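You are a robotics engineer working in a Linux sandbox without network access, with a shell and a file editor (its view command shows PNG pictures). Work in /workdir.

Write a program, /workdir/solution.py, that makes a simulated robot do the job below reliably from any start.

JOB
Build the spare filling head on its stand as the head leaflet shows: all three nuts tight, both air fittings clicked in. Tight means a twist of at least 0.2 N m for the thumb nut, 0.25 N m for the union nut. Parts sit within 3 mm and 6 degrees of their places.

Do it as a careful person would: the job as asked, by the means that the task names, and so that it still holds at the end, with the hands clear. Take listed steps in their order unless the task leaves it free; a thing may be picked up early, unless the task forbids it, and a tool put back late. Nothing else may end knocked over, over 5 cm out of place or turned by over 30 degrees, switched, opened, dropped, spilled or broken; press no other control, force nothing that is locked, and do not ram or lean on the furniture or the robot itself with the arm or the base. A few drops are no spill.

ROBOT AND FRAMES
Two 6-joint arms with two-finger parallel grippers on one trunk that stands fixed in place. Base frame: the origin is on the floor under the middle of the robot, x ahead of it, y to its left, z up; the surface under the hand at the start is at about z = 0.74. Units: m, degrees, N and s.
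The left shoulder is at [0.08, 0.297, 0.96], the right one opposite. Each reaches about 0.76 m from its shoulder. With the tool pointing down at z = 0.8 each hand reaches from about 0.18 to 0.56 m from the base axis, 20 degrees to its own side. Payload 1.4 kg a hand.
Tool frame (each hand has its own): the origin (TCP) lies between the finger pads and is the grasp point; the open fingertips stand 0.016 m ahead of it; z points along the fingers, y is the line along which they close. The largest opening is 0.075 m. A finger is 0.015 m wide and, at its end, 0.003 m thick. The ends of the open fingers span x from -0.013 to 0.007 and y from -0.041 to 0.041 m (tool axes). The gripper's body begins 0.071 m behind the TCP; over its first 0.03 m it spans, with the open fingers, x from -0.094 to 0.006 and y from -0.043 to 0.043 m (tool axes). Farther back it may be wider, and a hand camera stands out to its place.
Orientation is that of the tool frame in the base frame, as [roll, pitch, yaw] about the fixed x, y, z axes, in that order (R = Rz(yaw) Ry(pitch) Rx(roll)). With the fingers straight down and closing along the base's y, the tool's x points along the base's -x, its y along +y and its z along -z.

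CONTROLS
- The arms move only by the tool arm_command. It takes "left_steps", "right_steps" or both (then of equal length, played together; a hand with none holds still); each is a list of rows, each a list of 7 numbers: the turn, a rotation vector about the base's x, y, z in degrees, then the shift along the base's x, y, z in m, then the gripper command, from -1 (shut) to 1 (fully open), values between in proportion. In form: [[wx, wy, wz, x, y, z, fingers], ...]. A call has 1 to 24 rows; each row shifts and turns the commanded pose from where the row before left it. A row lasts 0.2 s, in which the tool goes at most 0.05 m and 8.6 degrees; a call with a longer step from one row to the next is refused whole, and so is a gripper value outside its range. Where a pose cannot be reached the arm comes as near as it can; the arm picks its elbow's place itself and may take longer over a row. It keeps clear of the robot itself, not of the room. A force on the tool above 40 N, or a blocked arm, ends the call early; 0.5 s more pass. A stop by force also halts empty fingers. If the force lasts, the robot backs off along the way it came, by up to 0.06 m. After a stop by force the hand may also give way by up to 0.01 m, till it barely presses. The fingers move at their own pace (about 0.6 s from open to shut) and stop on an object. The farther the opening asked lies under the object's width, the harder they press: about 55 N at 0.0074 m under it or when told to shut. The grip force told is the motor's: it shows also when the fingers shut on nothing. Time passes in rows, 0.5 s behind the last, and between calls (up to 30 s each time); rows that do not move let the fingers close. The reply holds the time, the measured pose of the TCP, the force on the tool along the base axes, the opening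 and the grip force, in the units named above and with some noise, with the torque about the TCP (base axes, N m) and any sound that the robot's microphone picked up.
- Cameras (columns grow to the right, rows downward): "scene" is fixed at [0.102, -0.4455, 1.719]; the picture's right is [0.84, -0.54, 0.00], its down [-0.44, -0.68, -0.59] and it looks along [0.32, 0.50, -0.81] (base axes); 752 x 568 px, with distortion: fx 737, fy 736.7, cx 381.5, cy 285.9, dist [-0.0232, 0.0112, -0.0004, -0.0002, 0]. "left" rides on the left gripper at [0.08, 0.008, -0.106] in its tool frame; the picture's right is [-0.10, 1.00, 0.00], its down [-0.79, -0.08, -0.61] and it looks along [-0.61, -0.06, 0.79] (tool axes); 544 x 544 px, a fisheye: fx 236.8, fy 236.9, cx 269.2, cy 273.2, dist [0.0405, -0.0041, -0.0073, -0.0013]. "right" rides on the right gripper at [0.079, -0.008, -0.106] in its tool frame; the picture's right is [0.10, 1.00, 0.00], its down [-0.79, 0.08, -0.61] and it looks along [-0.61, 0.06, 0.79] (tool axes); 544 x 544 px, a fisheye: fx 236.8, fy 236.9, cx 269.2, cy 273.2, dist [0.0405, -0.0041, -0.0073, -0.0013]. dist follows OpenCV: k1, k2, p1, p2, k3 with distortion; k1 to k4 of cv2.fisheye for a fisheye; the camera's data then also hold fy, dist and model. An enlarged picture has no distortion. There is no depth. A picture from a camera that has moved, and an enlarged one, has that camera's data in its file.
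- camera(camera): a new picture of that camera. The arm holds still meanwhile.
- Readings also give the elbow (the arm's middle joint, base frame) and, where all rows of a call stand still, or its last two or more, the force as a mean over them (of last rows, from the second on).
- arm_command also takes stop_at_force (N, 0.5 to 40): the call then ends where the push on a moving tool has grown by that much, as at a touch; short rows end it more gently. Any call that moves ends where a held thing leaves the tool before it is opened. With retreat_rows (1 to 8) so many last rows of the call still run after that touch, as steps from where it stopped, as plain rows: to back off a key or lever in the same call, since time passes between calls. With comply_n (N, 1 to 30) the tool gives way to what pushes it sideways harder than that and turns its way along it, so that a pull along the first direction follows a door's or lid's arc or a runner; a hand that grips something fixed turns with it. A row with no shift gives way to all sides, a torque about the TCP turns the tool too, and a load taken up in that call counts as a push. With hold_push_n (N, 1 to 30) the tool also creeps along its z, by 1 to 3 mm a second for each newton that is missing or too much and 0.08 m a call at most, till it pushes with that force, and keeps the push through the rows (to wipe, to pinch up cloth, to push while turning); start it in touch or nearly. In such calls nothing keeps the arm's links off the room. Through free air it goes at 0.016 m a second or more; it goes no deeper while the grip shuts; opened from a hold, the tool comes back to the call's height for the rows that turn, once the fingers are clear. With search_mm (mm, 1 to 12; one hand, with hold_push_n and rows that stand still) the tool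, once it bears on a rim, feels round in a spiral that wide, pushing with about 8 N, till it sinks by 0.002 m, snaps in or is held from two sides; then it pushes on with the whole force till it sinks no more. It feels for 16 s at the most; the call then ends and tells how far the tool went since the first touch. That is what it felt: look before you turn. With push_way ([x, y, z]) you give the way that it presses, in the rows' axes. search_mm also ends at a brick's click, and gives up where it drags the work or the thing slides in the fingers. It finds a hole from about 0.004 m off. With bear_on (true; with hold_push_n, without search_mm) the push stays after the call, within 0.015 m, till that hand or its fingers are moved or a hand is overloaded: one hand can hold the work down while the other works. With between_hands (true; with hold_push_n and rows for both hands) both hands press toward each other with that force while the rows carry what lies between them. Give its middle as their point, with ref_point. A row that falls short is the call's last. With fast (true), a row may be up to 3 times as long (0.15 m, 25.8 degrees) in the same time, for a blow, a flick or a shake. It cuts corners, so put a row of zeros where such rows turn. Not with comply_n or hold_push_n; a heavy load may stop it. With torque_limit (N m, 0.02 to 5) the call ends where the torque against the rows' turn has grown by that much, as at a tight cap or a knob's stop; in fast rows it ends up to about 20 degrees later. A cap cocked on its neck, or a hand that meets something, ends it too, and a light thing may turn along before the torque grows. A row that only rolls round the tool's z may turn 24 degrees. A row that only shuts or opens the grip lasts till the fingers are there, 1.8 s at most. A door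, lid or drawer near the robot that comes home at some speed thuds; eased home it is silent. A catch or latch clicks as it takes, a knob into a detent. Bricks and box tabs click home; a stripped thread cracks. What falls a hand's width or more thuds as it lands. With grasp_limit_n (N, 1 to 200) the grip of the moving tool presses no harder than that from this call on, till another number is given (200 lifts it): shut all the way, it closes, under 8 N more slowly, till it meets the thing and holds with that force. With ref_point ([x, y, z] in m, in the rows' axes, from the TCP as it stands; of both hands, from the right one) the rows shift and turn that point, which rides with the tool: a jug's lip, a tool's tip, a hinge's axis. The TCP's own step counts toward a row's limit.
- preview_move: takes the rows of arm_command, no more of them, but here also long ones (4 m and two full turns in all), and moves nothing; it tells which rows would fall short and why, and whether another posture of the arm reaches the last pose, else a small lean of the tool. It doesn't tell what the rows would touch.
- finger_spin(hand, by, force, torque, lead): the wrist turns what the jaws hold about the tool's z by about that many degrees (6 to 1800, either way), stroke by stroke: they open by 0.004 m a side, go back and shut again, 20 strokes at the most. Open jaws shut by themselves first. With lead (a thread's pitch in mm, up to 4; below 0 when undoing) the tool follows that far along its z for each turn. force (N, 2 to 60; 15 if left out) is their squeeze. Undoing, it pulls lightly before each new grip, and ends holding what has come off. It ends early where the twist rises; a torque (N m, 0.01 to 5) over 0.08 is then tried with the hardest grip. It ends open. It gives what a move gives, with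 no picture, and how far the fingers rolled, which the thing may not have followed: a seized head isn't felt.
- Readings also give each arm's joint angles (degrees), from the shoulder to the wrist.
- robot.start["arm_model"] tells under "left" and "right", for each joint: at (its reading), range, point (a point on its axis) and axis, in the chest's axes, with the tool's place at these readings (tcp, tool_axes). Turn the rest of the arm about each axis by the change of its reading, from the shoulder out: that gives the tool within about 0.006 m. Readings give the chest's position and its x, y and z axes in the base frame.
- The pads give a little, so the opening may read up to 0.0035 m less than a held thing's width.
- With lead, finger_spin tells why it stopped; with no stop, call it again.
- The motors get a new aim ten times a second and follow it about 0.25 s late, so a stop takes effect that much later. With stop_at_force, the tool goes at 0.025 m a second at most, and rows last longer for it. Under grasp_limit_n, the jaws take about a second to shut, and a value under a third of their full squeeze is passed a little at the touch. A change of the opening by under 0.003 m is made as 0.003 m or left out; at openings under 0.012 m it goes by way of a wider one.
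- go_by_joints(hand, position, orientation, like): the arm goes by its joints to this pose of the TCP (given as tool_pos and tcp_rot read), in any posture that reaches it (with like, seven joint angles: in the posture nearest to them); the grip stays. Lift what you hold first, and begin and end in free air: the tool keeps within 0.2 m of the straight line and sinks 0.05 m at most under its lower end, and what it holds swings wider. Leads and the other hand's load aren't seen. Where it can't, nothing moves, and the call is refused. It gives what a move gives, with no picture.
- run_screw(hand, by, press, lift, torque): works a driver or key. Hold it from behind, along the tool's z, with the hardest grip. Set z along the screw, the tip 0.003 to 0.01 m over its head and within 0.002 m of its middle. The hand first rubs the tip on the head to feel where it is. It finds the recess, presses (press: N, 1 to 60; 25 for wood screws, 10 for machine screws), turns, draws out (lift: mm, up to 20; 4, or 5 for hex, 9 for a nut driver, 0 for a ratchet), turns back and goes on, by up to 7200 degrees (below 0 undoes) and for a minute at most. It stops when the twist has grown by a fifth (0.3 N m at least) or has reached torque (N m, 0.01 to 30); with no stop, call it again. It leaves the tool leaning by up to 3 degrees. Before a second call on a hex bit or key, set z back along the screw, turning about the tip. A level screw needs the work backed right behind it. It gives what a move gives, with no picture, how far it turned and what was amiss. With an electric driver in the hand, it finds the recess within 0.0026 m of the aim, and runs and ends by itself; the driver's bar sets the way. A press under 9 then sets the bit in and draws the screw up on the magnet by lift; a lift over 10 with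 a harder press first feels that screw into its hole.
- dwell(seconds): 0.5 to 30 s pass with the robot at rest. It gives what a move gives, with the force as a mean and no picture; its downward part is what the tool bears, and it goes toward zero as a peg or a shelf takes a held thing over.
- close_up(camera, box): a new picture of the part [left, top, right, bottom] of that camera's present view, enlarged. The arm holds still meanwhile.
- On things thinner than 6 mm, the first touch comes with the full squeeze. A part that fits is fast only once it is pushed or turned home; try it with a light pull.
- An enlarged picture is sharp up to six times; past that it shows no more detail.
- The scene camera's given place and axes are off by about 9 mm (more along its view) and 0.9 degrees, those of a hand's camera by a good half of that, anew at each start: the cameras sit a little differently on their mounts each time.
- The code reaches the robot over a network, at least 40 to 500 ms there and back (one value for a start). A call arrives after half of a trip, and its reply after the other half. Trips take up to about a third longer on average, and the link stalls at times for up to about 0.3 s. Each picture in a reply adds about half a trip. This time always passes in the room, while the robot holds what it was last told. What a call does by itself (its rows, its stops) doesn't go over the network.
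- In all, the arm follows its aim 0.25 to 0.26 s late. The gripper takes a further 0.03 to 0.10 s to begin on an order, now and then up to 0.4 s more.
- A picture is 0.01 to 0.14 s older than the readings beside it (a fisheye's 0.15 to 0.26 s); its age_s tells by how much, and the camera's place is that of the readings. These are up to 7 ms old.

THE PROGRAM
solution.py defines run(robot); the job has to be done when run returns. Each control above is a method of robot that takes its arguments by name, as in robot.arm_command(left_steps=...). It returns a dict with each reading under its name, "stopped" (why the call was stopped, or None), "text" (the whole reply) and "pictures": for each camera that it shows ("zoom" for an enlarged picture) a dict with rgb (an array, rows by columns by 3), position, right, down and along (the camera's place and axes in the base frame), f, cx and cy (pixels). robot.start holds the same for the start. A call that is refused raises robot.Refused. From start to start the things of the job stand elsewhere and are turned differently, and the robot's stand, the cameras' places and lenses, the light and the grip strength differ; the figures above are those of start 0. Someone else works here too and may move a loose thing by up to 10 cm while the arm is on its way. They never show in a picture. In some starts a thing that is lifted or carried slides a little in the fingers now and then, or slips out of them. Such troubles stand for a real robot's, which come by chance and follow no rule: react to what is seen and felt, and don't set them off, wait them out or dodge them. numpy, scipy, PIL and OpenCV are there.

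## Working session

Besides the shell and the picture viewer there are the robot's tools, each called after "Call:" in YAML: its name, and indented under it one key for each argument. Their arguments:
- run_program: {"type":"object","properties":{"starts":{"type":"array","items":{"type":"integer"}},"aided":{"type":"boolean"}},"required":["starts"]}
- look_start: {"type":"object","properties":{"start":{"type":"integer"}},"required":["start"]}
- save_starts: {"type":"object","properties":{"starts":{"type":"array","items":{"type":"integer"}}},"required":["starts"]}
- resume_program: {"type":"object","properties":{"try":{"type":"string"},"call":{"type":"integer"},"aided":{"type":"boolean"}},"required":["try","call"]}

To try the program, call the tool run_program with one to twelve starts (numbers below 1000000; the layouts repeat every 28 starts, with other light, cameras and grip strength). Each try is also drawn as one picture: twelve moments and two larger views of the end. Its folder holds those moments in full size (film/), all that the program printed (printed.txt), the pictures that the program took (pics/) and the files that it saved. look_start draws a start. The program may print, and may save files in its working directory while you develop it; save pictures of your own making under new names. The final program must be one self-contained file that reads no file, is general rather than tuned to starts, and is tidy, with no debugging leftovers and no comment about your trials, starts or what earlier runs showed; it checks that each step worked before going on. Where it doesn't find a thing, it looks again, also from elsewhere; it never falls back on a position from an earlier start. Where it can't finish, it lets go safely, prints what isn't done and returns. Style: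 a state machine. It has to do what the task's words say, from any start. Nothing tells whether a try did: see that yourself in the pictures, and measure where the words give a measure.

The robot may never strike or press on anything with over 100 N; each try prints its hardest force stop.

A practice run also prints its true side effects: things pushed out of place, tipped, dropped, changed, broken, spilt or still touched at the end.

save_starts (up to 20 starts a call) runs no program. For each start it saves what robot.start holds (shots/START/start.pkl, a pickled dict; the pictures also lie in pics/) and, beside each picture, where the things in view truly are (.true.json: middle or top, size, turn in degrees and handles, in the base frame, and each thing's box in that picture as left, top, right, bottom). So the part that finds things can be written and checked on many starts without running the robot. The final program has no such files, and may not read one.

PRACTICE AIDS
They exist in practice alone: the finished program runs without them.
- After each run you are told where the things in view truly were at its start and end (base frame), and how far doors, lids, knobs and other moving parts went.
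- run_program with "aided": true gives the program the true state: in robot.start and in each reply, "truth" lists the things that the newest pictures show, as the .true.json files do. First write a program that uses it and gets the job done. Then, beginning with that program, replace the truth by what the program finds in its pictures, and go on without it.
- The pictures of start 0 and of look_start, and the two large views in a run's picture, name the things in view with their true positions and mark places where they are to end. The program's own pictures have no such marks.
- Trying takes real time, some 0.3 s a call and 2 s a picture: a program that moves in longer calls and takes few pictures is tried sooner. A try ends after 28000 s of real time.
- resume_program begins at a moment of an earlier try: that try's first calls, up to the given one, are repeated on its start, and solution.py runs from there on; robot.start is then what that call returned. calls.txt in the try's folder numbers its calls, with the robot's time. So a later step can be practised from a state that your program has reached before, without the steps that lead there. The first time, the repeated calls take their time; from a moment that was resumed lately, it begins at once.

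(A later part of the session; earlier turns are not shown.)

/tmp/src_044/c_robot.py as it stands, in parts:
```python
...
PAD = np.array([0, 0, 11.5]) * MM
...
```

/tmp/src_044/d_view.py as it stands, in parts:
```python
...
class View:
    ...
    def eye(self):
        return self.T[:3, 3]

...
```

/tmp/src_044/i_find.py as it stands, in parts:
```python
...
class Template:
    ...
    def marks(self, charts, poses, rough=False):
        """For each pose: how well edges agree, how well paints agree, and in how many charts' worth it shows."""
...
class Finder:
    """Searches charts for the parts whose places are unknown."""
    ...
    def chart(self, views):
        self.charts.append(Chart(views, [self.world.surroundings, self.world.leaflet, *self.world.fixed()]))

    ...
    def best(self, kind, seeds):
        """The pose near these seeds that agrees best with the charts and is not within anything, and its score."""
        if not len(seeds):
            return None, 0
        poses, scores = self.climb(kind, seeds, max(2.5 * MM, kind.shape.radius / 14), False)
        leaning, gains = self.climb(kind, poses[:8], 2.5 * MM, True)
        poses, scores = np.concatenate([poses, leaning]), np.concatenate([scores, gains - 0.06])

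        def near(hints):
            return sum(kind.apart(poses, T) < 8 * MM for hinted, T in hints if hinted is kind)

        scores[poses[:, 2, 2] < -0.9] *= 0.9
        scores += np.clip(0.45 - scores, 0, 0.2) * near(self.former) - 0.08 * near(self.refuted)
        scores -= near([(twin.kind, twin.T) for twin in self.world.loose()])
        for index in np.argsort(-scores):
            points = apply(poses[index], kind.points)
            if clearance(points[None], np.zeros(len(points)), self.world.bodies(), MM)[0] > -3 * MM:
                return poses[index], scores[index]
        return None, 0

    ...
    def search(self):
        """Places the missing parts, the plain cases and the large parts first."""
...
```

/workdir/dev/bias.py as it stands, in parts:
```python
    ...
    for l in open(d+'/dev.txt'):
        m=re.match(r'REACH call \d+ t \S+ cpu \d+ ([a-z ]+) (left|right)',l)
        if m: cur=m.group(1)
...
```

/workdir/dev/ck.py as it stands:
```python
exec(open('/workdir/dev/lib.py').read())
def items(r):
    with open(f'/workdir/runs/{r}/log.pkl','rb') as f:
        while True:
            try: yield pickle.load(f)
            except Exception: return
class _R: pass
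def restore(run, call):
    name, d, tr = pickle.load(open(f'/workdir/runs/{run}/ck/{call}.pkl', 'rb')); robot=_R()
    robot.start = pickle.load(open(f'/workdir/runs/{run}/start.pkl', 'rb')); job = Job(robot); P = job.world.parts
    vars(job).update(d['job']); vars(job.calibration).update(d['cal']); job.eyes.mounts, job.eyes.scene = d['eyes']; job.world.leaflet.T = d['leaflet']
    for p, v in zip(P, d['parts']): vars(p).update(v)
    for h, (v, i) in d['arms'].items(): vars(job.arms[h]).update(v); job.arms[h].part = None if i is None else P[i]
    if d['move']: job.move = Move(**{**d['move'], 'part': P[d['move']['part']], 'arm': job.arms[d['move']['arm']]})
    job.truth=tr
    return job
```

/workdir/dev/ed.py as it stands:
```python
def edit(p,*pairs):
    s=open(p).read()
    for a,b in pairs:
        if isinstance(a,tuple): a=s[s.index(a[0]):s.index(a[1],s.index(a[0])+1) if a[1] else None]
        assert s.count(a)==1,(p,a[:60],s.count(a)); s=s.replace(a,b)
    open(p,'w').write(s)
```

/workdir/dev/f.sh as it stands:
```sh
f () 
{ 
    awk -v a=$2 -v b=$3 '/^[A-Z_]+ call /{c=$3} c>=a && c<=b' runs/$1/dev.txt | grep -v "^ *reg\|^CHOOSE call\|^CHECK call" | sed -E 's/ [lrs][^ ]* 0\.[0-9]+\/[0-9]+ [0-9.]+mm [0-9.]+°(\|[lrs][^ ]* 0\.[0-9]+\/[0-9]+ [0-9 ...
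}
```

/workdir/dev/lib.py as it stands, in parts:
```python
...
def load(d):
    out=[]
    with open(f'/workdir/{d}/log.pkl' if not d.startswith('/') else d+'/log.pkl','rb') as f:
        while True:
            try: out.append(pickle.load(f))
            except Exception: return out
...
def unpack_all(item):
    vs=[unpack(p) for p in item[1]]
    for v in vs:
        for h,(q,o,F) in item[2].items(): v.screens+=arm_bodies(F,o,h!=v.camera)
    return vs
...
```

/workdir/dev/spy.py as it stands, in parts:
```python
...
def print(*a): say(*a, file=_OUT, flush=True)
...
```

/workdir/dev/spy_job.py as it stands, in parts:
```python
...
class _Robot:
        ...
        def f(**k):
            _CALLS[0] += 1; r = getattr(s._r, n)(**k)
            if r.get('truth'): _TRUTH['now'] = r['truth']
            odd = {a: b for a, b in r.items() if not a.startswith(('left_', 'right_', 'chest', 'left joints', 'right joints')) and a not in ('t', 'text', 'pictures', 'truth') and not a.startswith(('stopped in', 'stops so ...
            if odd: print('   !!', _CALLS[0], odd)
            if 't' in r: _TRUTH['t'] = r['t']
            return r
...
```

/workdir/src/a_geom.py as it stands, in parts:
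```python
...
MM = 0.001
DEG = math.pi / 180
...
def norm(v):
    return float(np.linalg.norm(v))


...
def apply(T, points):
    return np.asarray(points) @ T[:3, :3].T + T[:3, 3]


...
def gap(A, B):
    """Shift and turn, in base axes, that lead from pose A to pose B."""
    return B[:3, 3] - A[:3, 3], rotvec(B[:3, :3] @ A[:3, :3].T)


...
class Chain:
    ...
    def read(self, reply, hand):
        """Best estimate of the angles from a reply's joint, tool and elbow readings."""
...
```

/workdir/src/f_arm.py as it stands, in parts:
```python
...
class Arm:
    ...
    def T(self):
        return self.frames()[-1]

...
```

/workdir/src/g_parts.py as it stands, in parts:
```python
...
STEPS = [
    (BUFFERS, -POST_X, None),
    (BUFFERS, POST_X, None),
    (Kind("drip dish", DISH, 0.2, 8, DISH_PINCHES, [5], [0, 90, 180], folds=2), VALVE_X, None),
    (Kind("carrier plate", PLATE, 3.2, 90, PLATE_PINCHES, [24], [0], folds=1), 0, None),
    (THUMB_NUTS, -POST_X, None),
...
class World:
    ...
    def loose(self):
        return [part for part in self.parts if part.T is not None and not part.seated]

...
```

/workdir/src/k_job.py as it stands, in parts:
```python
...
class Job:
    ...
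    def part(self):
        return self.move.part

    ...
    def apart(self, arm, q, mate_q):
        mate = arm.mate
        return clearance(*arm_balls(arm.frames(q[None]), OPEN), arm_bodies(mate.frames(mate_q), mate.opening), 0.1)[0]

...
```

```bash
cd /workdir; cat src/h_sight.py; cat src/d_view.py
```

```text
# --------------------------------------------------------------------------
# Taking pictures whose viewpoints are known
# --------------------------------------------------------------------------

class Eyes:
    """The three cameras."""
    MOST_ZOOM = 6
    SCENE_SPREAD = np.diag([5 * MM, 5 * MM, 8 * MM] + [0.9 * DEG] * 3)

    def __init__(self, robot, arms, calibration, world):
        self.robot, self.arms, self.calibration, self.world = robot, arms, calibration, world
        self.first = robot.start["pictures"]
        self.mounts = {hand: inv(arm.chain.tool(arm.q)) @ View(self.first[hand]).told for hand, arm in arms.items()}
        self.scene = calibration.base @ View(self.first["scene"]).told

    def view(self, camera, picture=None, postures=None):
        """A view from this camera with the arms where they are, or in other postures."""
        view = View(picture or self.first[camera])
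        frames = {hand: arm.frames((postures or {}).get(hand)) for hand, arm in self.arms.items()}
        view.camera = camera
        view.T = self.scene if camera == "scene" else frames[camera][-1] @ self.mounts[camera]
        for hand, arm in self.arms.items():
            view.screens += arm_bodies(frames[hand], arm.opening, hand != camera)
        return view

    def take(self, camera):
        return self.view(camera, self.robot.camera(camera=camera)["pictures"][camera])

    def enlarge(self, camera, middle, zoom):
        size = self.view(camera).lens.size
        span = np.rint(size / np.clip(zoom, 1.5, self.MOST_ZOOM))
        middle = np.clip(middle, span / 2, size - span / 2)
        while camera in HANDS and norm(abs(middle - size / 2) + span / 2) > 0.6 * size[0]:
            middle += 0.03 * (size / 2 - middle)
        corner = np.clip(np.rint(middle - span / 2), 0, size - span)
        reply = self.robot.close_up(camera=camera, box=[int(edge) for edge in (*corner, *corner + span)])
        return self.view(camera, reply["pictures"]["zoom"])

    def zoom(self, camera, points):
        """An enlarged picture that just holds these points."""
        whole = self.view(camera)
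        pixels = np.clip(whole.pixels(points), 0, whole.lens.size)
        low, high = pixels.min(0), pixels.max(0)
        return self.enlarge(camera, (low + high) / 2, (whole.lens.size / (high - low + 1)).min())

    def visible(self, view, points, bodies=()):
        return view.lens.covers(view.pixels(points)) & in_sight(points, view.eye, [*view.screens, *bodies])

    def tiles(self, camera, points, zoom, most):
        """Enlarged pictures that together show these points."""
        whole = self.view(camera)
        pixels = whole.pixels(points[self.visible(whole, points, [self.world.leaflet])])
        pixels = pixels[whole.lens.covers(pixels, 22 * whole.lens.fisheye)]
        half, enough, views = whole.lens.size / zoom / 2, len(pixels) / 50, []
        while len(pixels) > enough and len(views) < most:
            inside = (abs(pixels[:, None] - pixels) < half - 3).all(-1)
            chosen = inside[inside.sum(1).argmax()]
            views.append(self.enlarge(camera, (pixels[chosen].min(0) + pixels[chosen].max(0)) / 2, zoom))
            pixels = pixels[~chosen]
        return views

    def register(self, views, but=None):
        """Corrects the pose of views from one place by the fixed things in them; tells if it could."""
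        camera = views[0].camera
        arm = self.arms.get(camera)
        if arm is None:
            about, spread = np.zeros(3), self.SCENE_SPREAD / (10 if but else 2)
        else:
            about, spread = arm.T[:3, 3], root(self.calibration.doubt(camera, arm.q)) * (1 if but else 2)
        match = Match(views, self.world.fixed(but), self.world.bodies(), about).fit(spread, 2 if but else 8)
        if match.support < 0.3 or match.count < 60:
            return False
        for view in views:
            view.T = inv(match.M) @ view.T
        if arm is not None and match.support > 0.38:
            self.calibration.learn(camera, arm.q, inv(match.M) @ arm.T, match.information / 2)
        return True

    def find_bench(self):
        """Finds the bench and the leaflet in the scene camera's picture."""
        view = self.take("scene")
        match = Match([view], self.world.bench, spacing=3).search(twists([EX * 0.25, EY * 0.12]), 2)
        view.T, base = inv(match.M) @ view.T, inv(match.M) @ self.calibration.base
        match = Match([view], self.world.bench, spacing=3).fit(1.5 * self.SCENE_SPREAD, 25)
        if match.support < 0.3:
            raise Trouble("the stand is not in sight")
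        self.scene = view.T = inv(match.M) @ view.T
        self.calibration.begin(base)
        tries = [Match([view], [Body(LEAFLET_EDGES, hinge(2, turn * DEG, EY * 0.15))], about=EY * 0.15)
                 .search(twists([EX * 0.16, EY * 0.09]), 2) for turn in range(-20, 21, 2)]
        best = max(tries, key=lambda match: match.score).refine(twists([EX * 0.1, EY * 0.1], [EZ * 3 * DEG]))
        self.world.leaflet.T = best.M @ best.bodies[0].T

    def find_mount(self, hand):
        """Finds how a hand's camera sits, by the fingers in its pictures."""
        arm = self.arms[hand]
        views = [self.take(hand), self.zoom(hand, apply(arm.T, np.array(box((-20, 10), (-28, 28), (-10, 20))) * MM))]
        fingers = [Body(shape, pose(EY * side * arm.opening / 2)) for side, shape in FINGER_EDGES.items()]
        for view in views:
            view.T, view.screens = self.mounts[hand], []
        rough = Match(views[:1], fingers, about=views[0].eye, spacing=2).search(twists(np.eye(3) * 14 * MM), 1.5)
        rough.refine(np.diag([5 * MM] * 3 + [0.5 * DEG] * 3))
        fine = Match(views, fingers, about=views[0].eye, spacing=3)
        fine.twist = rough.twist
        fine.refine(np.diag([5 * MM] * 3 + [0.5 * DEG] * 3), (4, 3, 2, 1.5))
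        if fine.support > 0.5:
            self.mounts[hand] = inv(fine.M) @ self.mounts[hand]
        return fine.support > 0.5


# --------------------------------------------------------------------------
# Pictures, and the fitting of edges to them
# --------------------------------------------------------------------------

class Lens:
    """Maps between camera axes (right, down, along) and pixels."""

    def __init__(self, picture):
        self.focus = np.array([picture["f"], picture.get("fy", picture["f"])])
        self.centre = np.array([picture["cx"], picture["cy"]])
        self.size = np.array(picture["rgb"].shape[1::-1])
        self.fisheye = picture.get("model") == "fisheye"
        self.dist = np.array(picture.get("dist", np.zeros(5)))

    def bend(self, flat):
        square = (flat ** 2).sum(-1, keepdims=True) + 1e-18
        k = self.dist
        if self.fisheye:
            angle = np.arctan(np.sqrt(square))
            return flat * angle * np.polyval([*k[::-1], 1], angle ** 2) / np.sqrt(square)
        skew = 2 * flat * (flat @ k[[3, 2]])[..., None] + square * k[[3, 2]]
        return flat * np.polyval([k[4], k[1], k[0], 1], square) + skew

    def pixels(self, points):
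        return self.bend(points[..., :2] / np.maximum(points[..., 2:], 1e-4)) * self.focus + self.centre

    def rays(self, pixels):
        bent = (np.asarray(pixels, float) - self.centre) / self.focus
        if self.fisheye:
            angles = np.linspace(0, 1.3, 200)
            radius = np.linalg.norm(bent, axis=-1, keepdims=True) + 1e-12
            radii = angles * np.polyval([*self.dist[::-1], 1], angles ** 2)
            flat = bent / radius * np.tan(np.interp(radius, radii, angles))
        else:
            flat = bent
            for _ in range(4 if self.dist.any() else 0):
                flat = flat + bent - self.bend(flat)
        return unit(np.concatenate([flat, np.ones_like(flat[..., :1])], -1))

    def covers(self, pixels, margin=2):
        inside = ((pixels >= margin) & (pixels <= self.size - 1 - margin)).all(-1)
        if self.fisheye:
            inside &= np.linalg.norm(pixels - self.size / 2, axis=-1) < self.size[0] / 2 - margin - 6
        return inside


class View:
    """A picture with the best estimate T of its camera's pose."""
    TONE = np.log(np.arange(256, dtype=np.float32) + 25)

    def __init__(self, picture):
        self.rgb, self.lens = picture["rgb"], Lens(picture)
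        axes = np.array([picture["right"], picture["down"], picture["along"]]).T
        self.told = pose(picture["position"], Rotation.from_matrix(axes).as_matrix())
        self.T = self.told
        self.screens = []

    @property
    def eye(self):
        return self.T[:3, 3]

    def pixels(self, points):
        return self.lens.pixels((points - self.eye) @ self.T[:3, :3])

    def rays(self, pixels):
        return self.lens.rays(pixels) @ self.T[:3, :3].T

    def pixel_size(self, point):
        return norm(point - self.eye) / self.lens.focus[0]

    def tone(self):
        return cv2.GaussianBlur(self.TONE[self.rgb], (0, 0), 0.7)

    def edges(self, body, others=(), spacing=4):
        """The visible edge samples of a body, in its own axes."""
        step = 2 ** (round(2 * math.log2(spacing * self.pixel_size(body.middle))) / 2)
        samples = body.shape.edges(apply(inv(body.T), self.eye), step)
        samples = samples[self.lens.covers(self.pixels(apply(body.T, samples[:, :3])))]
        screens = [body] + [b for b in [*others, *self.screens] if b is not body]
        return samples[in_sight(apply(body.T, samples[:, :3]), self.eye, screens)]

    def draw(self, T, samples):
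        """Points, pixels and pixel normals of edge samples of a body at pose T."""
        points = apply(T, samples[:, :3])
        pixels = self.pixels(points)
        along = unit(self.pixels(points + 1e-5 * samples[:, 3:] @ T[:3, :3].T) - pixels)
        return points, pixels, along[:, ::-1] * [1, -1]

    def contrast(self, pixels, normals, reach):
        """Strength of the edges met along each normal, at offsets of -reach to reach pixels."""
        offsets = np.arange(-reach - 1, reach + 2)[None, :, None]
        line = pixels[:, None] + offsets * normals[:, None]
        aside = 1.3 * normals[:, None, ::-1] * [1, -1]
        left, right = sample(self.tone, line + aside), sample(self.tone, line - aside)
        mean = (left + right + sample(self.tone, line)) / 3
        across = np.linalg.norm(mean[:, 2:] - mean[:, :-2], axis=-1) / 2
        return np.maximum(across - np.linalg.norm(left - right, axis=-1)[:, 1:-1] / 4, 0)

    def nearest_edges(self, pixels, normals, reach):
        """Offset along each normal to the likeliest edge, and a weight from 0 to 1."""
        span = math.ceil(reach) + 1
        strength = self.contrast(pixels, normals, span)
        before, here, after = strength[:, :-2], strength[:, 1:-1], strength[:, 2:]
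        offsets = np.arange(1 - span, span) + 0.5 * (after - before) / np.maximum(2 * here - before - after, 1e-6)
        merit = here / (here + 0.05) * np.exp(-np.minimum(offsets / reach, 9) ** 2)
        merit *= (here >= before) & (here > after) & (here > 0.012)
        best = np.arange(len(pixels)), merit.argmax(1)
        found = (merit[best] > 0) & self.lens.covers(pixels)
        return offsets[best] * found, here[best] ** 2 / (here[best] ** 2 + 0.03 ** 2) * found


def edge_field(tone, shrink=1):
    """Edge direction at each pixel of a shrunk picture, as a doubled angle."""
    tone = cv2.resize(tone, None, fx=1 / shrink, fy=1 / shrink, interpolation=cv2.INTER_AREA)
    gx, gy = (cv2.Scharr(tone, cv2.CV_32F, *order, scale=1 / 32) for order in ((1, 0), (0, 1)))
    xx, yy, xy = (cv2.transform(a * b, np.ones((1, 3))) for a, b in ((gx, gx), (gy, gy), (gx, gy)))
    energy = xx + yy
    scale = 0.7 * energy + 0.3 * cv2.dilate(energy, np.ones((3, 3))) + 0.03 ** 2
    return np.dstack([(xx - yy) / scale, 2 * xy / scale])


def sample(image, pixels):
    """Interpolated values at an array of rows of pixels."""
    return cv2.remap(image, pixels.astype(np.float32), None, cv2.INTER_LINEAR, borderMode=cv2.BORDER_REPLICATE)


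def doubled(normals):
    x, y = normals[..., 0], normals[..., 1]
    return np.stack([x * x - y * y, 2 * x * y], -1)


def pixel_rates(view, points, about):
    """Change of the points' pixels with a twist (a shift, and a turn about a point)."""
    here = view.pixels(points)
    rate = np.stack([view.pixels(points + 1e-5 * axis) - here for axis in np.eye(3)], 2) / 1e-5
    return np.concatenate([rate, np.cross((points - about)[:, None], rate)], 2)


def motion(twist, about):
    return shifted(turned(np.eye(4), twist[3:], about), twist[:3])


def twists(shifts=(), turns=()):
    """One twist a row, from lists of shifts and turns."""
    return np.array([[*s, 0, 0, 0] for s in shifts] + [[0, 0, 0, *t] for t in turns], float)


class Palette:
    """How likely each colour is on each paint. Colours are lightness, redness and blueness against the table's."""
    MEANS_AND_SPREADS = {
        NOTHING: (-0.4, 0, 0.05, 0.6, 0.1, 0.2), BEIGE: (-0.05, 0, 0, 0.2, 0.016, 0.02),
        GREY: (-0.27, -0.04, 0.12, 0.2, 0.018, 0.025), SLATE: (-0.1, -0.07, 0.17, 0.25, 0.016, 0.02),
        STEEL: (-0.22, -0.03, 0.09, 0.3, 0.024, 0.055), LIGHT: (0.03, -0.052, 0.145, 0.3, 0.02, 0.045),
        WHITE: (0.28, -0.054, 0.146, 0.26, 0.018, 0.03), BLACK: (-0.95, -0.047, 0.14, 0.26, 0.022, 0.04),
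        NAVY: (-0.62, -0.19, 0.385, 0.2, 0.045, 0.03), BLUE: (-0.32, -0.26, 0.355, 0.23, 0.05, 0.03),
        RED: (-0.45, 0.39, -0.17, 0.22, 0.05, 0.035), OCHRE: (-0.57, 0.09, -0.39, 0.24, 0.018, 0.04),
        YELLOW: (-0.22, 0.04, -0.44, 0.23, 0.018, 0.035), BROWN: (-0.63, 0.056, -0.06, 0.23, 0.026, 0.04),
        DARK: (-0.85, -0.04, 0.12, 0.35, 0.025, 0.05), PRINT: (0.1, -0.04, 0.116, 0.35, 0.022, 0.04)}
    SHADE = (-0.6, -0.01, 0.04, 0.25, 0.02, 0.03)
    OPPONENTS = np.float32([[1 / 3, 1 / 3, 1 / 3], [1, -1, 0], [-0.5, -0.5, 1]])
    LOW, STEP, BINS = np.float32([-1.7, -0.5, -0.5]), np.float32([0.15, 0.0125, 0.0125]), (19, 81, 81)

    def __init__(self):
        colours = self.LOW + self.STEP * np.indices(self.BINS).reshape(3, -1).T

        def density(row):
            return (1 + (((colours - row[:3]) / row[3:]) ** 2).sum(1) / 5) ** -4 / np.prod(row[3:])

        self.likelihood = np.float32([density(row) for _, row in sorted(self.MEANS_AND_SPREADS.items())])
        self.likelihood[BEIGE] += 0.3 * density(self.SHADE)

    def codes(self, tone):
        colour = cv2.transform(tone, self.OPPONENTS)
        colour[..., 1:] /= np.sqrt(1 + (colour[..., 1:2] ** 2 + colour[..., 2:] ** 2) / 0.5 ** 2)
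        bins = np.rint((colour - self.LOW) / self.STEP).astype(np.int16)
        return np.ravel_multi_index(np.moveaxis(bins, -1, 0), self.BINS, mode="clip").astype(np.int32)

    def evidence(self, codes, paints, known):
        """From -1 to 1: do these paints explain some colours better than the known ones? Steel mirrors the table."""
        painted, plain = self.likelihood[paints, codes], self.likelihood[known, codes] + 8
        evidence = (painted - plain) / (painted + plain)
        evidence = np.where(paints == STEEL, np.minimum(0.35 + evidence / 2, painted / 100), evidence)
        return np.where(known == NOTHING, np.minimum(evidence, 0.2), evidence)

    def judge(self, view, body, others):
        """A function that tells, from -1 to 1, how well the colours in a view bear out a pose of a body."""
        others = [other for other in [*others, *view.screens] if other is not body]
        inside = RANDOM.uniform(body.shape.low, body.shape.high, (260, 3))
        pixels = RANDOM.uniform(0.1, 0.9, (300, 2)) * view.lens.size
        paints = cast(others, view.eye, view.rays(pixels))[1]
        expected = np.array([self.MEANS_AND_SPREADS[paint][:3] for paint in paints]) @ np.linalg.inv(self.OPPONENTS).T
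        table = np.float32(np.median(sample(view.tone, pixels[None])[0] - expected, 0))

        def agreement(T):
            points = apply(T, inside)
            rays, pixels = unit(points - view.eye), view.pixels(points)
            near, paints, _ = cast([Body(body.shape, T)], view.eye, rays)
            far, known, _ = cast(others, view.eye, rays)
            seen = (near < far) & view.lens.covers(pixels)
            codes = self.codes(sample(view.tone, pixels[None]) - table)[0]
            return self.evidence(codes, paints, known)[seen].sum() / (seen.sum() + 10)

        return agreement


PALETTE = Palette()


class Match:
    """Finds the rigid motion M of some bodies that lays their edges on those in some views."""

    def __init__(self, views, bodies, others=(), about=None, spacing=5):
        self.views, self.bodies, self.others, self.spacing = views, bodies, others, spacing
        self.about = bodies[0].middle if about is None else about
        self.twist, self.information = np.zeros(6), np.zeros((6, 6))
        self.score = self.support = self.credit = 0.0
        self.collect()

    @property
    def M(self):
        return motion(self.twist, self.about)

    def collect(self):
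        now = [Body(body.shape, self.M @ body.T) for body in self.bodies]
        around = now + [body for body in self.others if body not in self.bodies]
        self.samples = []
        for view in self.views:
            rows = [(view.edges(body, around, self.spacing), was.T) for body, was in zip(now, self.bodies)]
            rows = np.vstack([np.hstack([apply(T, s[:, :3]), s[:, 3:] @ T[:3, :3].T]) for s, T in rows])
            if len(rows) >= 8:
                self.samples.append((view, rows))
        self.count = sum(len(rows) for _, rows in self.samples)

    def search(self, ranges, grain=3.0):
        """Tries a grid of motions within the ranges (one twist a row) and takes the best."""
        if not self.samples:
            return self
        drawn = [(view, *view.draw(self.M, rows[::len(rows) // 400 + 1])) for view, rows in self.samples]
        rates = [pixel_rates(view, points, self.about + self.twist[:3]) @ ranges.T for view, points, _, _ in drawn]
        spans = np.array([np.sqrt((rate ** 2).sum(1).mean(0)) for rate in rates])
        counts = np.maximum(spans.max(0) / grain, 0.5)
        counts = np.ceil(counts * min(1, (4000 / np.prod(2 * counts + 1)) ** (1 / len(counts)))).astype(int)
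        grid = np.stack(np.meshgrid(*[np.linspace(-1, 1, 2 * n + 1) for n in counts]), -1).reshape(-1, len(counts))
        total = -0.03 * (grid ** 2).mean(1)
        for (view, _, pixels, normals), rate, span in zip(drawn, rates, spans):
            shrink = max(1, round((span / counts).max() / 1.7))
            field = cv2.GaussianBlur(edge_field(view.tone, shrink), (0, 0), 0.7)
            tried = pixels + (grid @ rate.reshape(-1, len(counts)).T).reshape(len(grid), -1, 2)
            found = sample(field, (tried + 0.5) / shrink - 0.5).reshape(len(grid), -1)
            total = total + found @ doubled(normals).ravel() / sum(len(row[2]) for row in drawn)
        self.twist = self.twist + grid[total.argmax()] @ ranges
        self.score = total.max()
        self.collect()
        return self

    def refine(self, spread, reaches=(5, 3, 2, 1.5)):
        """Least squares from here, the motion being expected within spread (one twist a row)."""
        for reach in reaches if self.samples else ():
            rates, misses, weights = [], [], []
            for view, rows in self.samples:
                points, pixels, normals = view.draw(self.M, rows)
                noise = math.hypot(1, 0.25 * MM / view.pixel_size(points.mean(0)))
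                miss, weight = view.nearest_edges(pixels, normals, reach * math.sqrt(noise))
                rate = pixel_rates(view, points, self.about + self.twist[:3])
                rates.append(np.einsum("ni,nij->nj", normals, rate) / noise)
                misses.append(miss / noise)
                weights.append(weight)
            rates, misses, weights = np.vstack(rates), np.concatenate(misses), np.concatenate(weights)
            wanted, A = misses + rates @ self.twist, rates @ spread.T
            for scale in (reach / 2, reach / 3, reach / 4):
                trust = weights / (1 + ((wanted - rates @ self.twist) / scale) ** 2)
                normal = (A.T * trust) @ A + np.eye(len(spread))
                self.twist = np.linalg.solve(normal, (A.T * trust) @ wanted) @ spread
            self.information = (rates.T * trust) @ rates
            self.support = self.credit = float(np.mean(weights * (abs(wanted - rates @ self.twist) < 0.7)))
        return self

    def fit(self, spread, hops=4):
        """Searches the ways within spread that show most in the views, refines, and hops to better fits nearby."""
        if not self.samples:
            return self
        drawn = [(view, *view.draw(self.M, rows)) for view, rows in self.samples]
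        A = np.vstack([np.einsum("ni,nij->nj", normals, pixel_rates(view, points, self.about))
                       for view, points, _, normals in drawn]) @ spread.T
        _, sizes, ways = (part[:6] for part in np.linalg.svd(A / math.sqrt(len(A)), full_matrices=False))
        plain = copy.copy(self).refine(2 * spread, (8, 5, 3, 2, 1.5))
        if sizes[0] > 1.5:
            self.search(3 * ways[:3] @ spread, grain=2.0)
        if sizes[0] > 5:
            self.search((ways * np.minimum(3, max(4, sizes[0] / 2) / sizes)[:, None])[:4] @ spread, grain=1.5)

        def merit(match):
            return match.credit - 0.001 * norm(match.twist @ np.linalg.pinv(spread)) ** 2

        best, idle = max(plain, self.refine(2 * spread, (5, 4, 3, 2, 1.5)), key=merit), 0
        while idle < hops * (1 if best.support > 0.48 else 3) and best.support < 0.62:
            other = copy.copy(best)
            stride = np.minimum(1.5, RANDOM.uniform(1.5, 5) / sizes)
            other.twist = best.twist * (idle % 3 != 1) + RANDOM.normal(size=len(sizes)) * stride @ ways @ spread
            other.refine(2 * spread, (12, 8, 5, 3, 2, 1.5))
            idle = 0 if merit(other) > merit(best) + 0.01 else idle + 1
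            best = max(best, other, key=merit)
        return best


class Sighting(Match):
    """A match of one part, which its colours have to bear out too."""

    def __init__(self, views, part, others):
        super().__init__(views, [part], others)
        self.first, self.judges = part.T, [PALETTE.judge(view, part, others) for view, _ in self.samples]

    @property
    def T(self):
        return self.M @ self.first

    def refine(self, spread, reaches):
        super().refine(spread, reaches)
        self.credit += 0.4 * np.mean([judge(self.T) for judge in self.judges])
        return self
```

```bash
cd /workdir; cp -r src /tmp/src_045; cat > dev/resurvey.py <<'E'
exec(open('/workdir/dev/ck.py').read())
def surveys(run):
    calls=sorted(int(f[:-4]) for f in os.listdir(f'/workdir/runs/{run}/ck'))
    names={c:pickle.load(open(f'/workdir/runs/{run}/ck/{c}.pkl','rb'))[0] for c in calls}
    return [(c,calls[i+1]) for i,c in enumerate(calls[:-1]) if names[c]=='survey']
def redo(run,a,b,quiet=False):
    job=restore(run,a); F=job.finder
    F.former=[(p.kind,p.T) for p in job.world.loose()]; old=[p.T for p in job.world.parts]
    for it in items(run):
        if it[0]=='chart' and a<it[3]<=b: F.chart(unpack_all(it))
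        if it[0]=='chart' and it[3]>b: break
    for p in job.world.loose(): p.T=None
    out=[]; acc=Finder.accept
    def accept(self,part,T):
        m=self.template(part.kind).marks(self.charts,T[None])[:,0]; acc(self,part,T)
        was=min([part.kind.apart(T[None],U)[0] for k,U in F.former if k is part.kind],default=9)
        out.append('%s %d(%.1f) %s%s'%(part.kind.name.split()[-1],100*(m[0]+.4*m[1]),m[2],(part.middle/MM).round().astype(int).tolist(),' MOVED %.0f'%(was/MM) if was>8*MM else ''))
    Finder.accept=accept
    try: F.search()
    finally: Finder.accept=acc
    if not quiet: print(run,a,len(F.charts),' | '.join(out),'MISSING',[p.kind.name for p in job.world.parts if p.T is None],flush=True)
    return job
if __name__=='__main__':
    for run in sys.argv[1:]:
        for a,b in surveys(run)[1:4]: redo(run,a,b)
E
python - <<'E'
exec(open('/workdir/dev/ed.py').read())
edit('src/i_find.py',("for twin in self.world.loose()])","for twin in self.world.parts if twin.T is not None])"))
E
grep -n "twin.T" src/i_find.py; time python dev/resurvey.py 045_start59
```

```text
202:        scores -= near([(twin.kind, twin.T) for twin in self.world.parts if twin.T is not None])
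045_start59 128 9 plate 91(4.8) [-39, -218, 8] | liner 92(2.5) [-282, 180, 51] | dish 105(5.9) [292, -59, 9] | gripper 74(5.5) [-167, 63, 40] | cylinder 85(6.4) [205, 78, 24] | gasket 95(6.4) [290, -160, 10] | eye 76(5.8) [-146, -139, 23] | nut 94(5.9) [-48, 82, 10] | nut 94(5.7) [402, -55, 10] | body 62(4.8) [385, 76, 39] | stem 55(4.6) [42, 102, 49] | nut 65(6.9) [182, -13, 17] | spring 59(7.4) [120, -81, 13] | fitting 64(8.7) [44, -96, 8] | fitting 50(6.2) [-53, 32, 15] | buffer 90(6.9) [-85, -106, 6] MOVED 73 MISSING []
045_start59 514 9 liner 88(2.2) [-281, 180, 51] | gripper 70(4.2) [-167, 63, 40] | cylinder 75(4.6) [205, 78, 24] | gasket 95(6.4) [290, -160, 10] | eye 75(6.5) [-146, -139, 23] | body 58(4.1) [385, 77, 39] | stem 55(3.8) [42, 102, 49] | nut 63(6.7) [182, -13, 17] | spring 62(7.6) [120, -81, 13] | nut 31(0.9) [-49, 82, 10] | fitting 64(8.7) [44, -95, 8] | fitting 54(7.0) [188, -140, 7] MISSING []
045_start59 570 9 liner 86(2.5) [-281, 179, 51] | gripper 73(4.2) [-167, 63, 40] | cylinder 75(4.6) [205, 78, 24] | gasket 94(6.4) [290, -160, 10] | eye 77(5.8) [-146, -139, 23] | body 63(4.4) [385, 77, 39] | stem 57(4.2) [42, 102, 49] | nut 60(6.7) [183, -14, 17] | spring 60(7.8) [120, -81, 13] | fitting 65(8.6) [44, -96, 8] | fitting 55(7.0) [188, -140, 7] MISSING ['thumb nut']
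real	0m38.844s
user	0m45.013s
sys	0m0.384s
```

```bash
cd /workdir; grep -h "^[A-Z_]*:" runs/03[2-9]_start*/dev.txt runs/04*_start*/dev.txt | sed -E 's/[0-9.]+/N/g; s/(buffer|drip dish|carrier plate|thumb nut|valve body|nozzle liner|valve stem|valve gasket|valve spring|air cylinder|union nut|photo eye|cap gripper|black air fitting|blue air fitting)/X/; s/left|right/H/g' | cut -c1-90 | sort | uniq -c | sort -rn; ls -d runs/03[2-9]_start* runs/04*_start* | wc -l; grep -l "MISSING \['" runs/0[34]*_start*/dev.txt; grep -c "" /dev/null; for d in runs/03[2-9]_start* runs/04*_start*; do echo -n "$(basename $d):$(grep -c 'is built' $d/dev.txt) "; done
```

```text
     58 CHECK: the X is N mm and N degrees off
     39 CHOOSE: no way to take the X
     20 REACH: the X has been moved
     11 GRASP: the H arm stopped in row N (H hand): the held thing H the tool; the commanded pose 
      8 GRASP: the fingers are N mm apart on the X
      5 CHECK: the X is not seen in its place
      5 CARRY: the H arm stopped in row N (H hand): the held thing H the tool; the commanded pose 
      5 CARRY: no free way for the H arm
      4 SEEK: the X is not on the bench
      4 REACH: the X is not where it seemed to be
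      4 INSERT: the X has missed its seat
      4 CARRY: the H arm fell short
      3 CARRY: the H arm stopped in row N (H hand): the force on the tool passed its limit at N N 
      2 REACH: the H arm stopped in row N (H hand): the force on the tool passed its limit at N N 
      2 REACH: the H arm fell short
      2 CLICK: the X does not click in
      1 SCREW: the H arm stopped in row N (H hand): the held thing H the tool; the commanded pose 
      1 RELEASE: the H arm stopped in row N (H hand): the held thing H the tool; the commanded pos
      1 INSERT: the X is not seen where it should be
42
runs/030_start2/dev.txt
runs/038_start33/dev.txt
runs/038_start36/dev.txt
runs/039_start40/dev.txt
runs/044_start22/dev.txt
0
032_start28:1 032_start34:1 032_start36:1 032_start37:1 032_start38:1 032_start41:1 032_start42:1 032_start45:1 033_start36:0 034_start36:0 035_start36:0 036_start36:0 037_start36:0 038_start29:1 038_start31:1 038_start33:1 038_start36:0 038_start40:0 038_start44:1 038_start46:1 038_start47:1 039_start40:0 040_start40:0 041_start40:0 042_start40:0 043_start40:0 044_start20:1 044_start21:1 044_start22:1 044_start23:1 044_start24:0 044_start25:1 044_start26:1 044_start27:1 045_start50:1 045_start52:1 045_start56:1 045_start57:1 045_start58:1 045_start59:0 045_start60:1 045_start73:1 
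```

```bash
cd /workdir; . dev/f.sh; f 045_start52 1060 1175 220 | head -60; f 045_start50 135 145 300
```

```text
RELEASE call 1063 t 1904.5 cpu 266
   fingers [0.05] 51.1 0.0
  checked #92 air cylinder sup 0.54 0.71/1097 off [-0.35 -0.45 -0.37] [0.24 0.06 0.  ] 
REACH call 1069 t 1909.2 cpu 269 union nut right final cost 0.5 tilt 35
  eye_on #93 True sup 0.62 0.72/437 [-0.97 -5.41 -0.21] [-0.28 -0.6   0.05] 
GRASP call 1073 t 1916.9 cpu 270
   settle right True [-1.22  0.02 -3.64] -> [ 0.38 -0.26 -0.38] [-0.74 -0.49 -0.27] 1.8s
  eye_on #94 False sup 0.10 0.10/433 [-4.28 -3.26  3.44] [ 0.47 -0.1   0.  ] 
   settle right True [ 0.38 -0.26 -0.38] -> [ 0.38 -0.26 -0.38] [-0.74 -0.49 -0.27] 0.0s
   fingers [  0 200] 0.0 39.9
GRASP: the fingers are 0 mm apart on the union nut
RECOVER call 1078 t 1925.5 cpu 270
   fingers [0.07] 74.9 0.1
SURVEY call 1081 t 1937.8 cpu 270
  found 9 gripper 73 [436, -184, 40] | nut 50 [309, 152, 17] | eye 55 [-161, -2, 23] | fitting 61 [-274, -189, 8][0.74, 0.67, -0.02] | fitting 47 [-176, -219, 7][-0.49, 0.87, -0.02] MISSING []
REACH call 1134 t 1995.8 cpu 300 union nut right final cost 0.8 tilt 45
  eye_on #95 True sup 0.60 0.70/373 [-1.5  -6.77 -2.07] [ 0.08 -0.8   0.1 ] 
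GRASP call 1138 t 2016.9 cpu 301
   settle right True [-0.83 -1.27 -4.02] -> [ 0.5  -0.02 -0.8 ] [-0.2   0.15  0.08] 6.0s
  eye_on #96 True sup 0.58 0.71/365 [-0.48 -0.53 -0.29] [0.01 0.07 0.  ] 
   settle right True [ 0.03 -0.55 -1.09] -> [ 0.03 -0.55 -1.09] [-0.19  0.21  0.08] 0.0s
   fingers [  0 200] 58.4 51.9
CARRY call 1148 t 2032.3 cpu 302
INSERT call 1149 t 2037.2 cpu 302
  measure #97 sup 0.54 0.68/607 moved [-1.    2.65 -2.3 ] [-0.06 -0.52 -0.19] off [ 2.36  3.91 53.87] [-1.71 -1.32 -0.  ] 
   settle right True [ 0.2  -0.32  2.34] -> [-0.09 -0.11  1.18] [ 0.36 -0.04 -0.1 ] 3.2s
  measure #98 sup 0.54 0.71/588 moved [-1.26 -0.67  0.73] [ 0.21 -0.33 -0.22] off [-1.17 -0.49 37.95] [-0.15 -0.29  0.  ] 
   settle right False [1.2  0.75 0.43] -> [0.97 0.51 0.38] [-0.05  0.84  0.29] 13.0s
  measure #99 sup 0.56 0.72/666 moved [ 1.09  0.52 -0.05] [-0.21 -0.01 -0.98] off [ 0.44  0.31 37.97] [-0.18 -0.85 -0.  ] 
   press [1] [0.] F [-3.0, -0.6, -1.5] off [ 0.83 -1.69 23.34] [-1.61 -1.36  0.  ] 
   press [2] [0.] F [-0.7, 0.9, 2.1] off [1.85 0.51 2.64] [-0.16  0.18  0.  ] 
  checked #6 buffer sup 0.66 1.00/262 off [ 0.71  0.14 -0.36] [-1.24 -0.3   0.  ] 
REACH call 139 t 193.1 cpu 43 buffer right final cost 0.5 tilt 30
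   !! 142 {'right hand out of reach, approached as far as the arm can': "row 19 (row 19: the arm would meet the robot's body; short by 0.003 m and 0.0 degrees)"}
REACH: the right arm fell short
RECOVER call 144 t 209.2 cpu 44
```

```bash
cd /workdir; cat > /tmp/fa.py <<'E'
import re,glob,numpy as np
for f in sorted(glob.glob('/workdir/runs/03[2-9]_start*/dev.txt')+glob.glob('/workdir/runs/04*_start*/dev.txt')):
    last=None; pend=None; state=None; L=open(f).read().split('\n')
    for i,l in enumerate(L):
        m=re.match(r'([A-Z_]+) call (\d+)',l)
        if m: state,call=m[1],m[2]
        if 'has been moved' in l: pend=(l,call)
        if l.startswith('  found'):
            cur=[(a,np.array(eval(b))) for a,b in re.findall(r'(\w+) \d+ (\[[-\d, ]+\])',l)]
            if pend and last:
                mv=[(a,b.tolist(),int(min([np.linalg.norm(b-d) for c,d in last if c==a],default=-1))) for a,b in cur]
                print(f.split('/')[-2],pend,[x for x in mv if x[2]>8])
            pend=None; last=cur
        if l.startswith('  eye_on') and 'False' in l and state=='GRASP': print('   ',f.split('/')[-2],call,l[:50],[x[:50] for x in L[i+1:i+5] if x.startswith(('GRASP','CARRY','   fingers'))])
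E
python /tmp/fa.py
```

```text
    032_start28 895   eye_on #78 False sup 0.33 0.33/212 [ 1.34 -0.74  ['   fingers [  0 200] 0.0 40.7', 'GRASP: the fingers are 0 mm apart on the valve gas']
032_start34 ('REACH: the buffer has been moved', '152') [('buffer', [311, -76, 6], 74)]
032_start38 ('REACH: the buffer has been moved', '145') [('buffer', [-403, -87, 6], 99)]
038_start31 ('REACH: the cap gripper has been moved', '433') [('fitting', [207, -129, 7], 166)]
038_start36 ('REACH: the buffer has been moved', '258') [('buffer', [181, -142, 6], 45)]
038_start40 ('REACH: the thumb nut has been moved', '442') [('liner', [-10, -121, 21], 18), ('nut', [362, -64, 10], 89), ('fitting', [193, -156, 8], 221)]
038_start44 ('REACH: the carrier plate has been moved', '271') [('plate', [134, -191, 24], 36), ('liner', [-89, -200, 51], 213)]
038_start44 ('REACH: the photo eye has been moved', '1225') [('eye', [-153, -140, 8], 98)]
044_start21 ('REACH: the buffer has been moved', '96') [('buffer', [272, 81, 6], 89)]
044_start23 ('REACH: the nozzle liner has been moved', '237') [('eye', [121, -111, 23], 252), ('fitting', [-376, -124, 7], 328)]
044_start24 ('REACH: the nozzle liner has been moved', '93') []
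044_start25 ('REACH: the drip dish has been moved', '190') [('dish', [317, -71, 9], 72), ('liner', [102, -113, 51], 151)]
044_start25 ('REACH: the nozzle liner has been moved', '509') []
044_start26 ('REACH: the black air fitting has been moved', '486') [('body', [505, -5, 39], 339), ('nut', [195, -140, 10], 110), ('fitting', [256, -197, 7], 289)]
044_start26 ('REACH: the blue air fitting has been moved', '1225') [('fitting', [116, -155, 8], 146)]
045_start50 ('REACH: the buffer has been moved', '201') [('buffer', [-166, -233, 6], 68)]
045_start52 ('REACH: the nozzle liner has been moved', '95') []
    045_start52 1073   eye_on #94 False sup 0.10 0.10/433 [-4.28 -3.26  ['   fingers [  0 200] 0.0 39.9', 'GRASP: the fingers are 0 mm apart on the union nut']
045_start56 ('REACH: the buffer has been moved', '147') [('buffer', [-130, -166, 6], 57)]
    045_start56 383   eye_on #25 False sup 0.64 0.29/207 [ 0.81 -0.65  ['   fingers [  0 200] 59.2 54.7', 'CARRY call 390 t 679.0 cpu 153']
045_start57 ('REACH: the buffer has been moved', '97') [('buffer', [-144, -93, 6], 30), ('fitting', [-268, 100, 7], 11)]
    045_start58 310   eye_on #28 False sup 0.59 0.37/216 [ 1.78 -0.33  ['   fingers [  0 200] 59.4 56.9', 'CARRY call 316 t 491.9 cpu 93']
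045_start59 ('REACH: the buffer has been moved', '123') [('buffer', [-85, -105, 6], 72)]
045_start59 ('REACH: the cap gripper has been moved', '508') [('nut', [-115, -1, 110], 145), ('fitting', [188, -140, 7], 150)]
```

```bash
cd /workdir; grep -n "PAD\b" src/c_robot.py src/a_geom.py | head -3; sed -n 1,76p src/c_robot.py; cat > /tmp/slid.py <<'E'
exec(open('/workdir/dev/ck.py').read())
import collections
S=collections.defaultdict(list)
for d in sorted(glob.glob('/workdir/runs/038_*')+glob.glob('/workdir/runs/04[45]_*')):
    for f in sorted(glob.glob(d+'/ck/*.pkl'),key=lambda f:int(os.path.basename(f)[:-4])):
        try: name,D,tr=pickle.load(open(f,'rb'))
        except Exception: continue
        m=D['move']
        if name in('release','click','recover') and m and m['final'] and m['grip'] is not None and m['grip'].ndim==2 and D['arms'][m['arm']][1] is not None:
            hold=D['arms'][m['arm']][0]['hold']; s=apply(hold,apply(m['grip'],PAD))-PAD; t=gap(np.eye(4),hold@m['grip'])[1]
            S[STEPS[m['part']][0].name].append((*(s/MM),norm(t[:2])/DEG,name=='recover',d.split('/')[-1],os.path.basename(f)))
for k,v in S.items():
    a=np.array([x[:4] for x in v]); print(k,len(a),'mean',a.mean(0),'sd',a.std(0))
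    for x in v:
        if abs(x[2])>4.5 or abs(x[0])>4.5 or x[4]: print('      ',np.array(x[:4]),x[4:])
E
python /tmp/slid.py
```

```text
src/c_robot.py:42:PAD = np.array([0, 0, 11.5]) * MM


# --------------------------------------------------------------------------
# The robot's own shape (tool axes, mm)
# --------------------------------------------------------------------------

def finger_section(z):
    """At height z: the finger's far edge in x, and its thickness."""
    heights = [-72, -58, -44, -30, -11, 12, 16]
    return (np.interp(z, heights, [-95, -95, -63, -48, -30, -9.5, -5.5]),
            np.interp(z, heights, [30, 30, 21, 15.5, 7.6, 3.5, 3]))


def finger_shape(side):
    def rim(z):
        far, thick = finger_section(z)
        return box((far - 1.2, 7.5), (-0.3 * side, (thick + 1) * side), (z + 1.2 * (z > 15),))
    return Shape(*[Hull(sum(map(rim, heights), []), DARK) for heights in ((16, -11), (-11, -44), (-44, -58, -72))])


def finger_balls():
    """Points on a finger, each with the distance that it should keep."""
    points = []
    for z in (16, 11, 5, -2, -11, -21, -32, -45, -58):
        far, thick = finger_section(z)
        for x in np.linspace(far, 6, 2 + int((6 - far) / (11 - z / 5))):
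            points += [(x, y, z, 2.5 - z / 30) for y in np.linspace(0, thick, 2 + int(thick / 16))]
    return np.array(points) * MM


def balls(radius, a, b=None):
    """Rows of a centre and a radius that fill the way from a to b."""
    count = 1 if b is None else 2 + int(norm(np.subtract(a, b)) / radius)
    return np.hstack([np.linspace(a, a if b is None else b, count), np.full((count, 1), radius)]) * MM


FINGERS = {side: finger_shape(side) for side in (1, -1)}
FINGER_LINES = ([(6, 0.2, 15.7), (6, 2.2, 15.7)], [(5.5, 3.15, 14), (5.5, 7.55, -11), (5.5, 22.8, -48)],
                [(5, 0.1, 16), (-4, 0.1, 16)], [(-9.2, 0.1, 12), (-18.2, 0.1, 1.4), (-47.5, 2.2, -30)])
FINGER_EDGES = {side: Shape(Wire(*[np.array(line) * (1, side, 1) for line in FINGER_LINES])) for side in (1, -1)}
FINGER_BALLS = finger_balls()
PAD = np.array([0, 0, 11.5]) * MM
PALM = Shape(Hull(box((-97, 8), (-47, 47), (-70, -98)), DARK), rod(32, -200, -98, DARK, (-44, 0)))
CAMERA = Shape(Hull(box((-16, 76), (-14, 14), (-116, -132)), DARK), Hull(box((70, 108), (-24, 24), (-102, -140)), DARK))
UPPER_ARM = Shape(Hull(box((-42, 42), (-48, 48), (-45, 305)), LIGHT))
FOREARM = Shape(Hull(box((-35, 35), (-42, 42), (-35, 35)) + box((20, 80), (-42, 42), (25, 95)), DARK),
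                Hull(box((60, 282), (-42, 42), (25, 95)), LIGHT))
WRIST = Shape(Hull(box((0, 108), (-40, 40), (-36, 104)), DARK))
HAND_BALLS = np.vstack([balls(14, (x, -34, -84), (x, 34, -84)) for x in (-84, -64, -44, -24, -4)]
                       + [balls(31, (-44, 0, -110), (-44, 0, -185)), balls(18, (-82, 0, -105)),
                          balls(10, (0, 0, -125), (70, 0, -123)), balls(17, (89, -9, -121), (89, 9, -121))])
TRUNK = Shape(Hull(box((-60, 166), (-460, 460), (825, 890)), DARK),
              *[rod(48, 890, 1000, DARK, (65, y)) for y in (-298, 298)])
LINK_BALLS = [balls(48, (0, 0, 200), (0, 0, 264)), balls(42, (40, 0, 55), (245, 0, 60)),
              balls(38, (74, 0, 0), (74, 0, 72))]


def arm_bodies(frames, opening, with_camera=True):
    """The bodies of an arm with these link frames, as they hide things in pictures."""
    T = frames[-1]
    fingers = [Body(shape, T @ pose(EY * side * opening / 2)) for side, shape in FINGERS.items()]
    links = [Body(shape, frame) for shape, frame in zip((UPPER_ARM, FOREARM, WRIST, PALM), frames)]
    return fingers + links + [Body(CAMERA, T)] * with_camera


def both_fingers(opening):
    one = FINGER_BALLS + [0, opening / 2, 0, 0]
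    return np.vstack([one, one * [1, -1, 1, 1]])


def arm_balls(frames, opening, load=()):
    """Centres and radii of balls that hold an arm and its margins, for stacks of link frames."""
    hand = np.vstack([both_fingers(opening), HAND_BALLS + [0, 0, 0, 4 * MM], *load])
    groups = [link + [0, 0, 0, 10 * MM] for link in LINK_BALLS] + [hand]
    return (np.concatenate([apply_each(frame, group[:, :3]) for frame, group in zip(frames, groups)], 1),
            np.concatenate([group[:, 3] for group in groups]))
buffer 48 mean [ 0.67  0.09 -1.35  2.1 ] sd [1.12 0.91 2.7  1.26]
       [  5.25   0.9  -19.01   9.05] (False, '044_start22', '266.pkl')
drip dish 24 mean [ 0.49 -0.4  -1.28  1.05] sd [1.01 0.97 1.52 0.43]
       [ 1.55 -0.15 -5.34  0.67] (False, '038_start36', '463.pkl')
carrier plate 24 mean [0.21 0.09 0.5  0.93] sd [0.94 0.65 0.85 1.71]
       [ 0.05 -0.    0.73  0.21] (True, '045_start56', '319.pkl')
thumb nut 46 mean [-0.51 -0.28  0.85  1.09] sd [0.88 0.56 1.2  1.01]
       [-0.74 -1.03  6.51  7.23] (False, '038_start36', '557.pkl')
       [-1.14  0.   -0.37  0.13] (True, '038_start46', '594.pkl')
valve body 22 mean [ 0.97  0.01 -0.8   1.04] sd [0.68 0.76 1.32 0.7 ]
       [ 1.78  1.1  -4.81  0.48] (False, '038_start29', '692.pkl')
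nozzle liner 22 mean [ 0.07 -0.1   0.57  0.81] sd [0.86 0.76 1.03 0.31]
valve stem 23 mean [-0.   -0.11  0.7   0.54] sd [0.85 0.67 1.21 0.37]
       [ 0.28  0.   -0.52  0.06] (True, '038_start46', '902.pkl')
valve gasket 27 mean [ 1.13  0.14 -0.55  1.16] sd [1.35 0.95 1.78 0.79]
       [5.89 3.97 7.96 1.26] (False, '038_start47', '1007.pkl')
valve spring 23 mean [ 1.36 -0.29 -0.12  1.13] sd [1.14 0.73 2.78 1.29]
       [ 4.31 -2.81 11.61  6.87] (False, '045_start57', '1001.pkl')
air cylinder 21 mean [ 0.63  0.17 -0.19  0.69] sd [0.84 0.58 1.03 0.35]
       [-0.13  0.   -1.02  0.59] (True, '044_start22', '1323.pkl')
union nut 20 mean [-0.87  0.08  2.63  0.78] sd [0.83 0.56 0.62 0.42]
photo eye 20 mean [-0.48  0.12 -0.03  0.89] sd [0.73 0.45 0.96 0.43]
cap gripper 20 mean [ 0.5  -0.06  0.17  0.96] sd [1.18 0.5  1.67 1.53]
       [-3.62  0.22  6.5   7.37] (False, '044_start21', '1264.pkl')
       [-0.29  0.    0.36  0.08] (True, '044_start22', '1594.pkl')
black air fitting 40 mean [-0.18  0.15  1.06  1.32] sd [1.22 0.78 1.14 0.58]
blue air fitting 43 mean [-0.42 -0.11  0.82  2.73] sd [1.71 0.96 1.53 4.  ]
       [-1.99 -1.42  4.71  7.88] (False, '038_start46', '1501.pkl')
       [-1.99 -1.42  4.71  7.88] (False, '038_start46', '1503.pkl')
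       [-7.48  0.91  4.42 19.92] (False, '045_start56', '1392.pkl')
```

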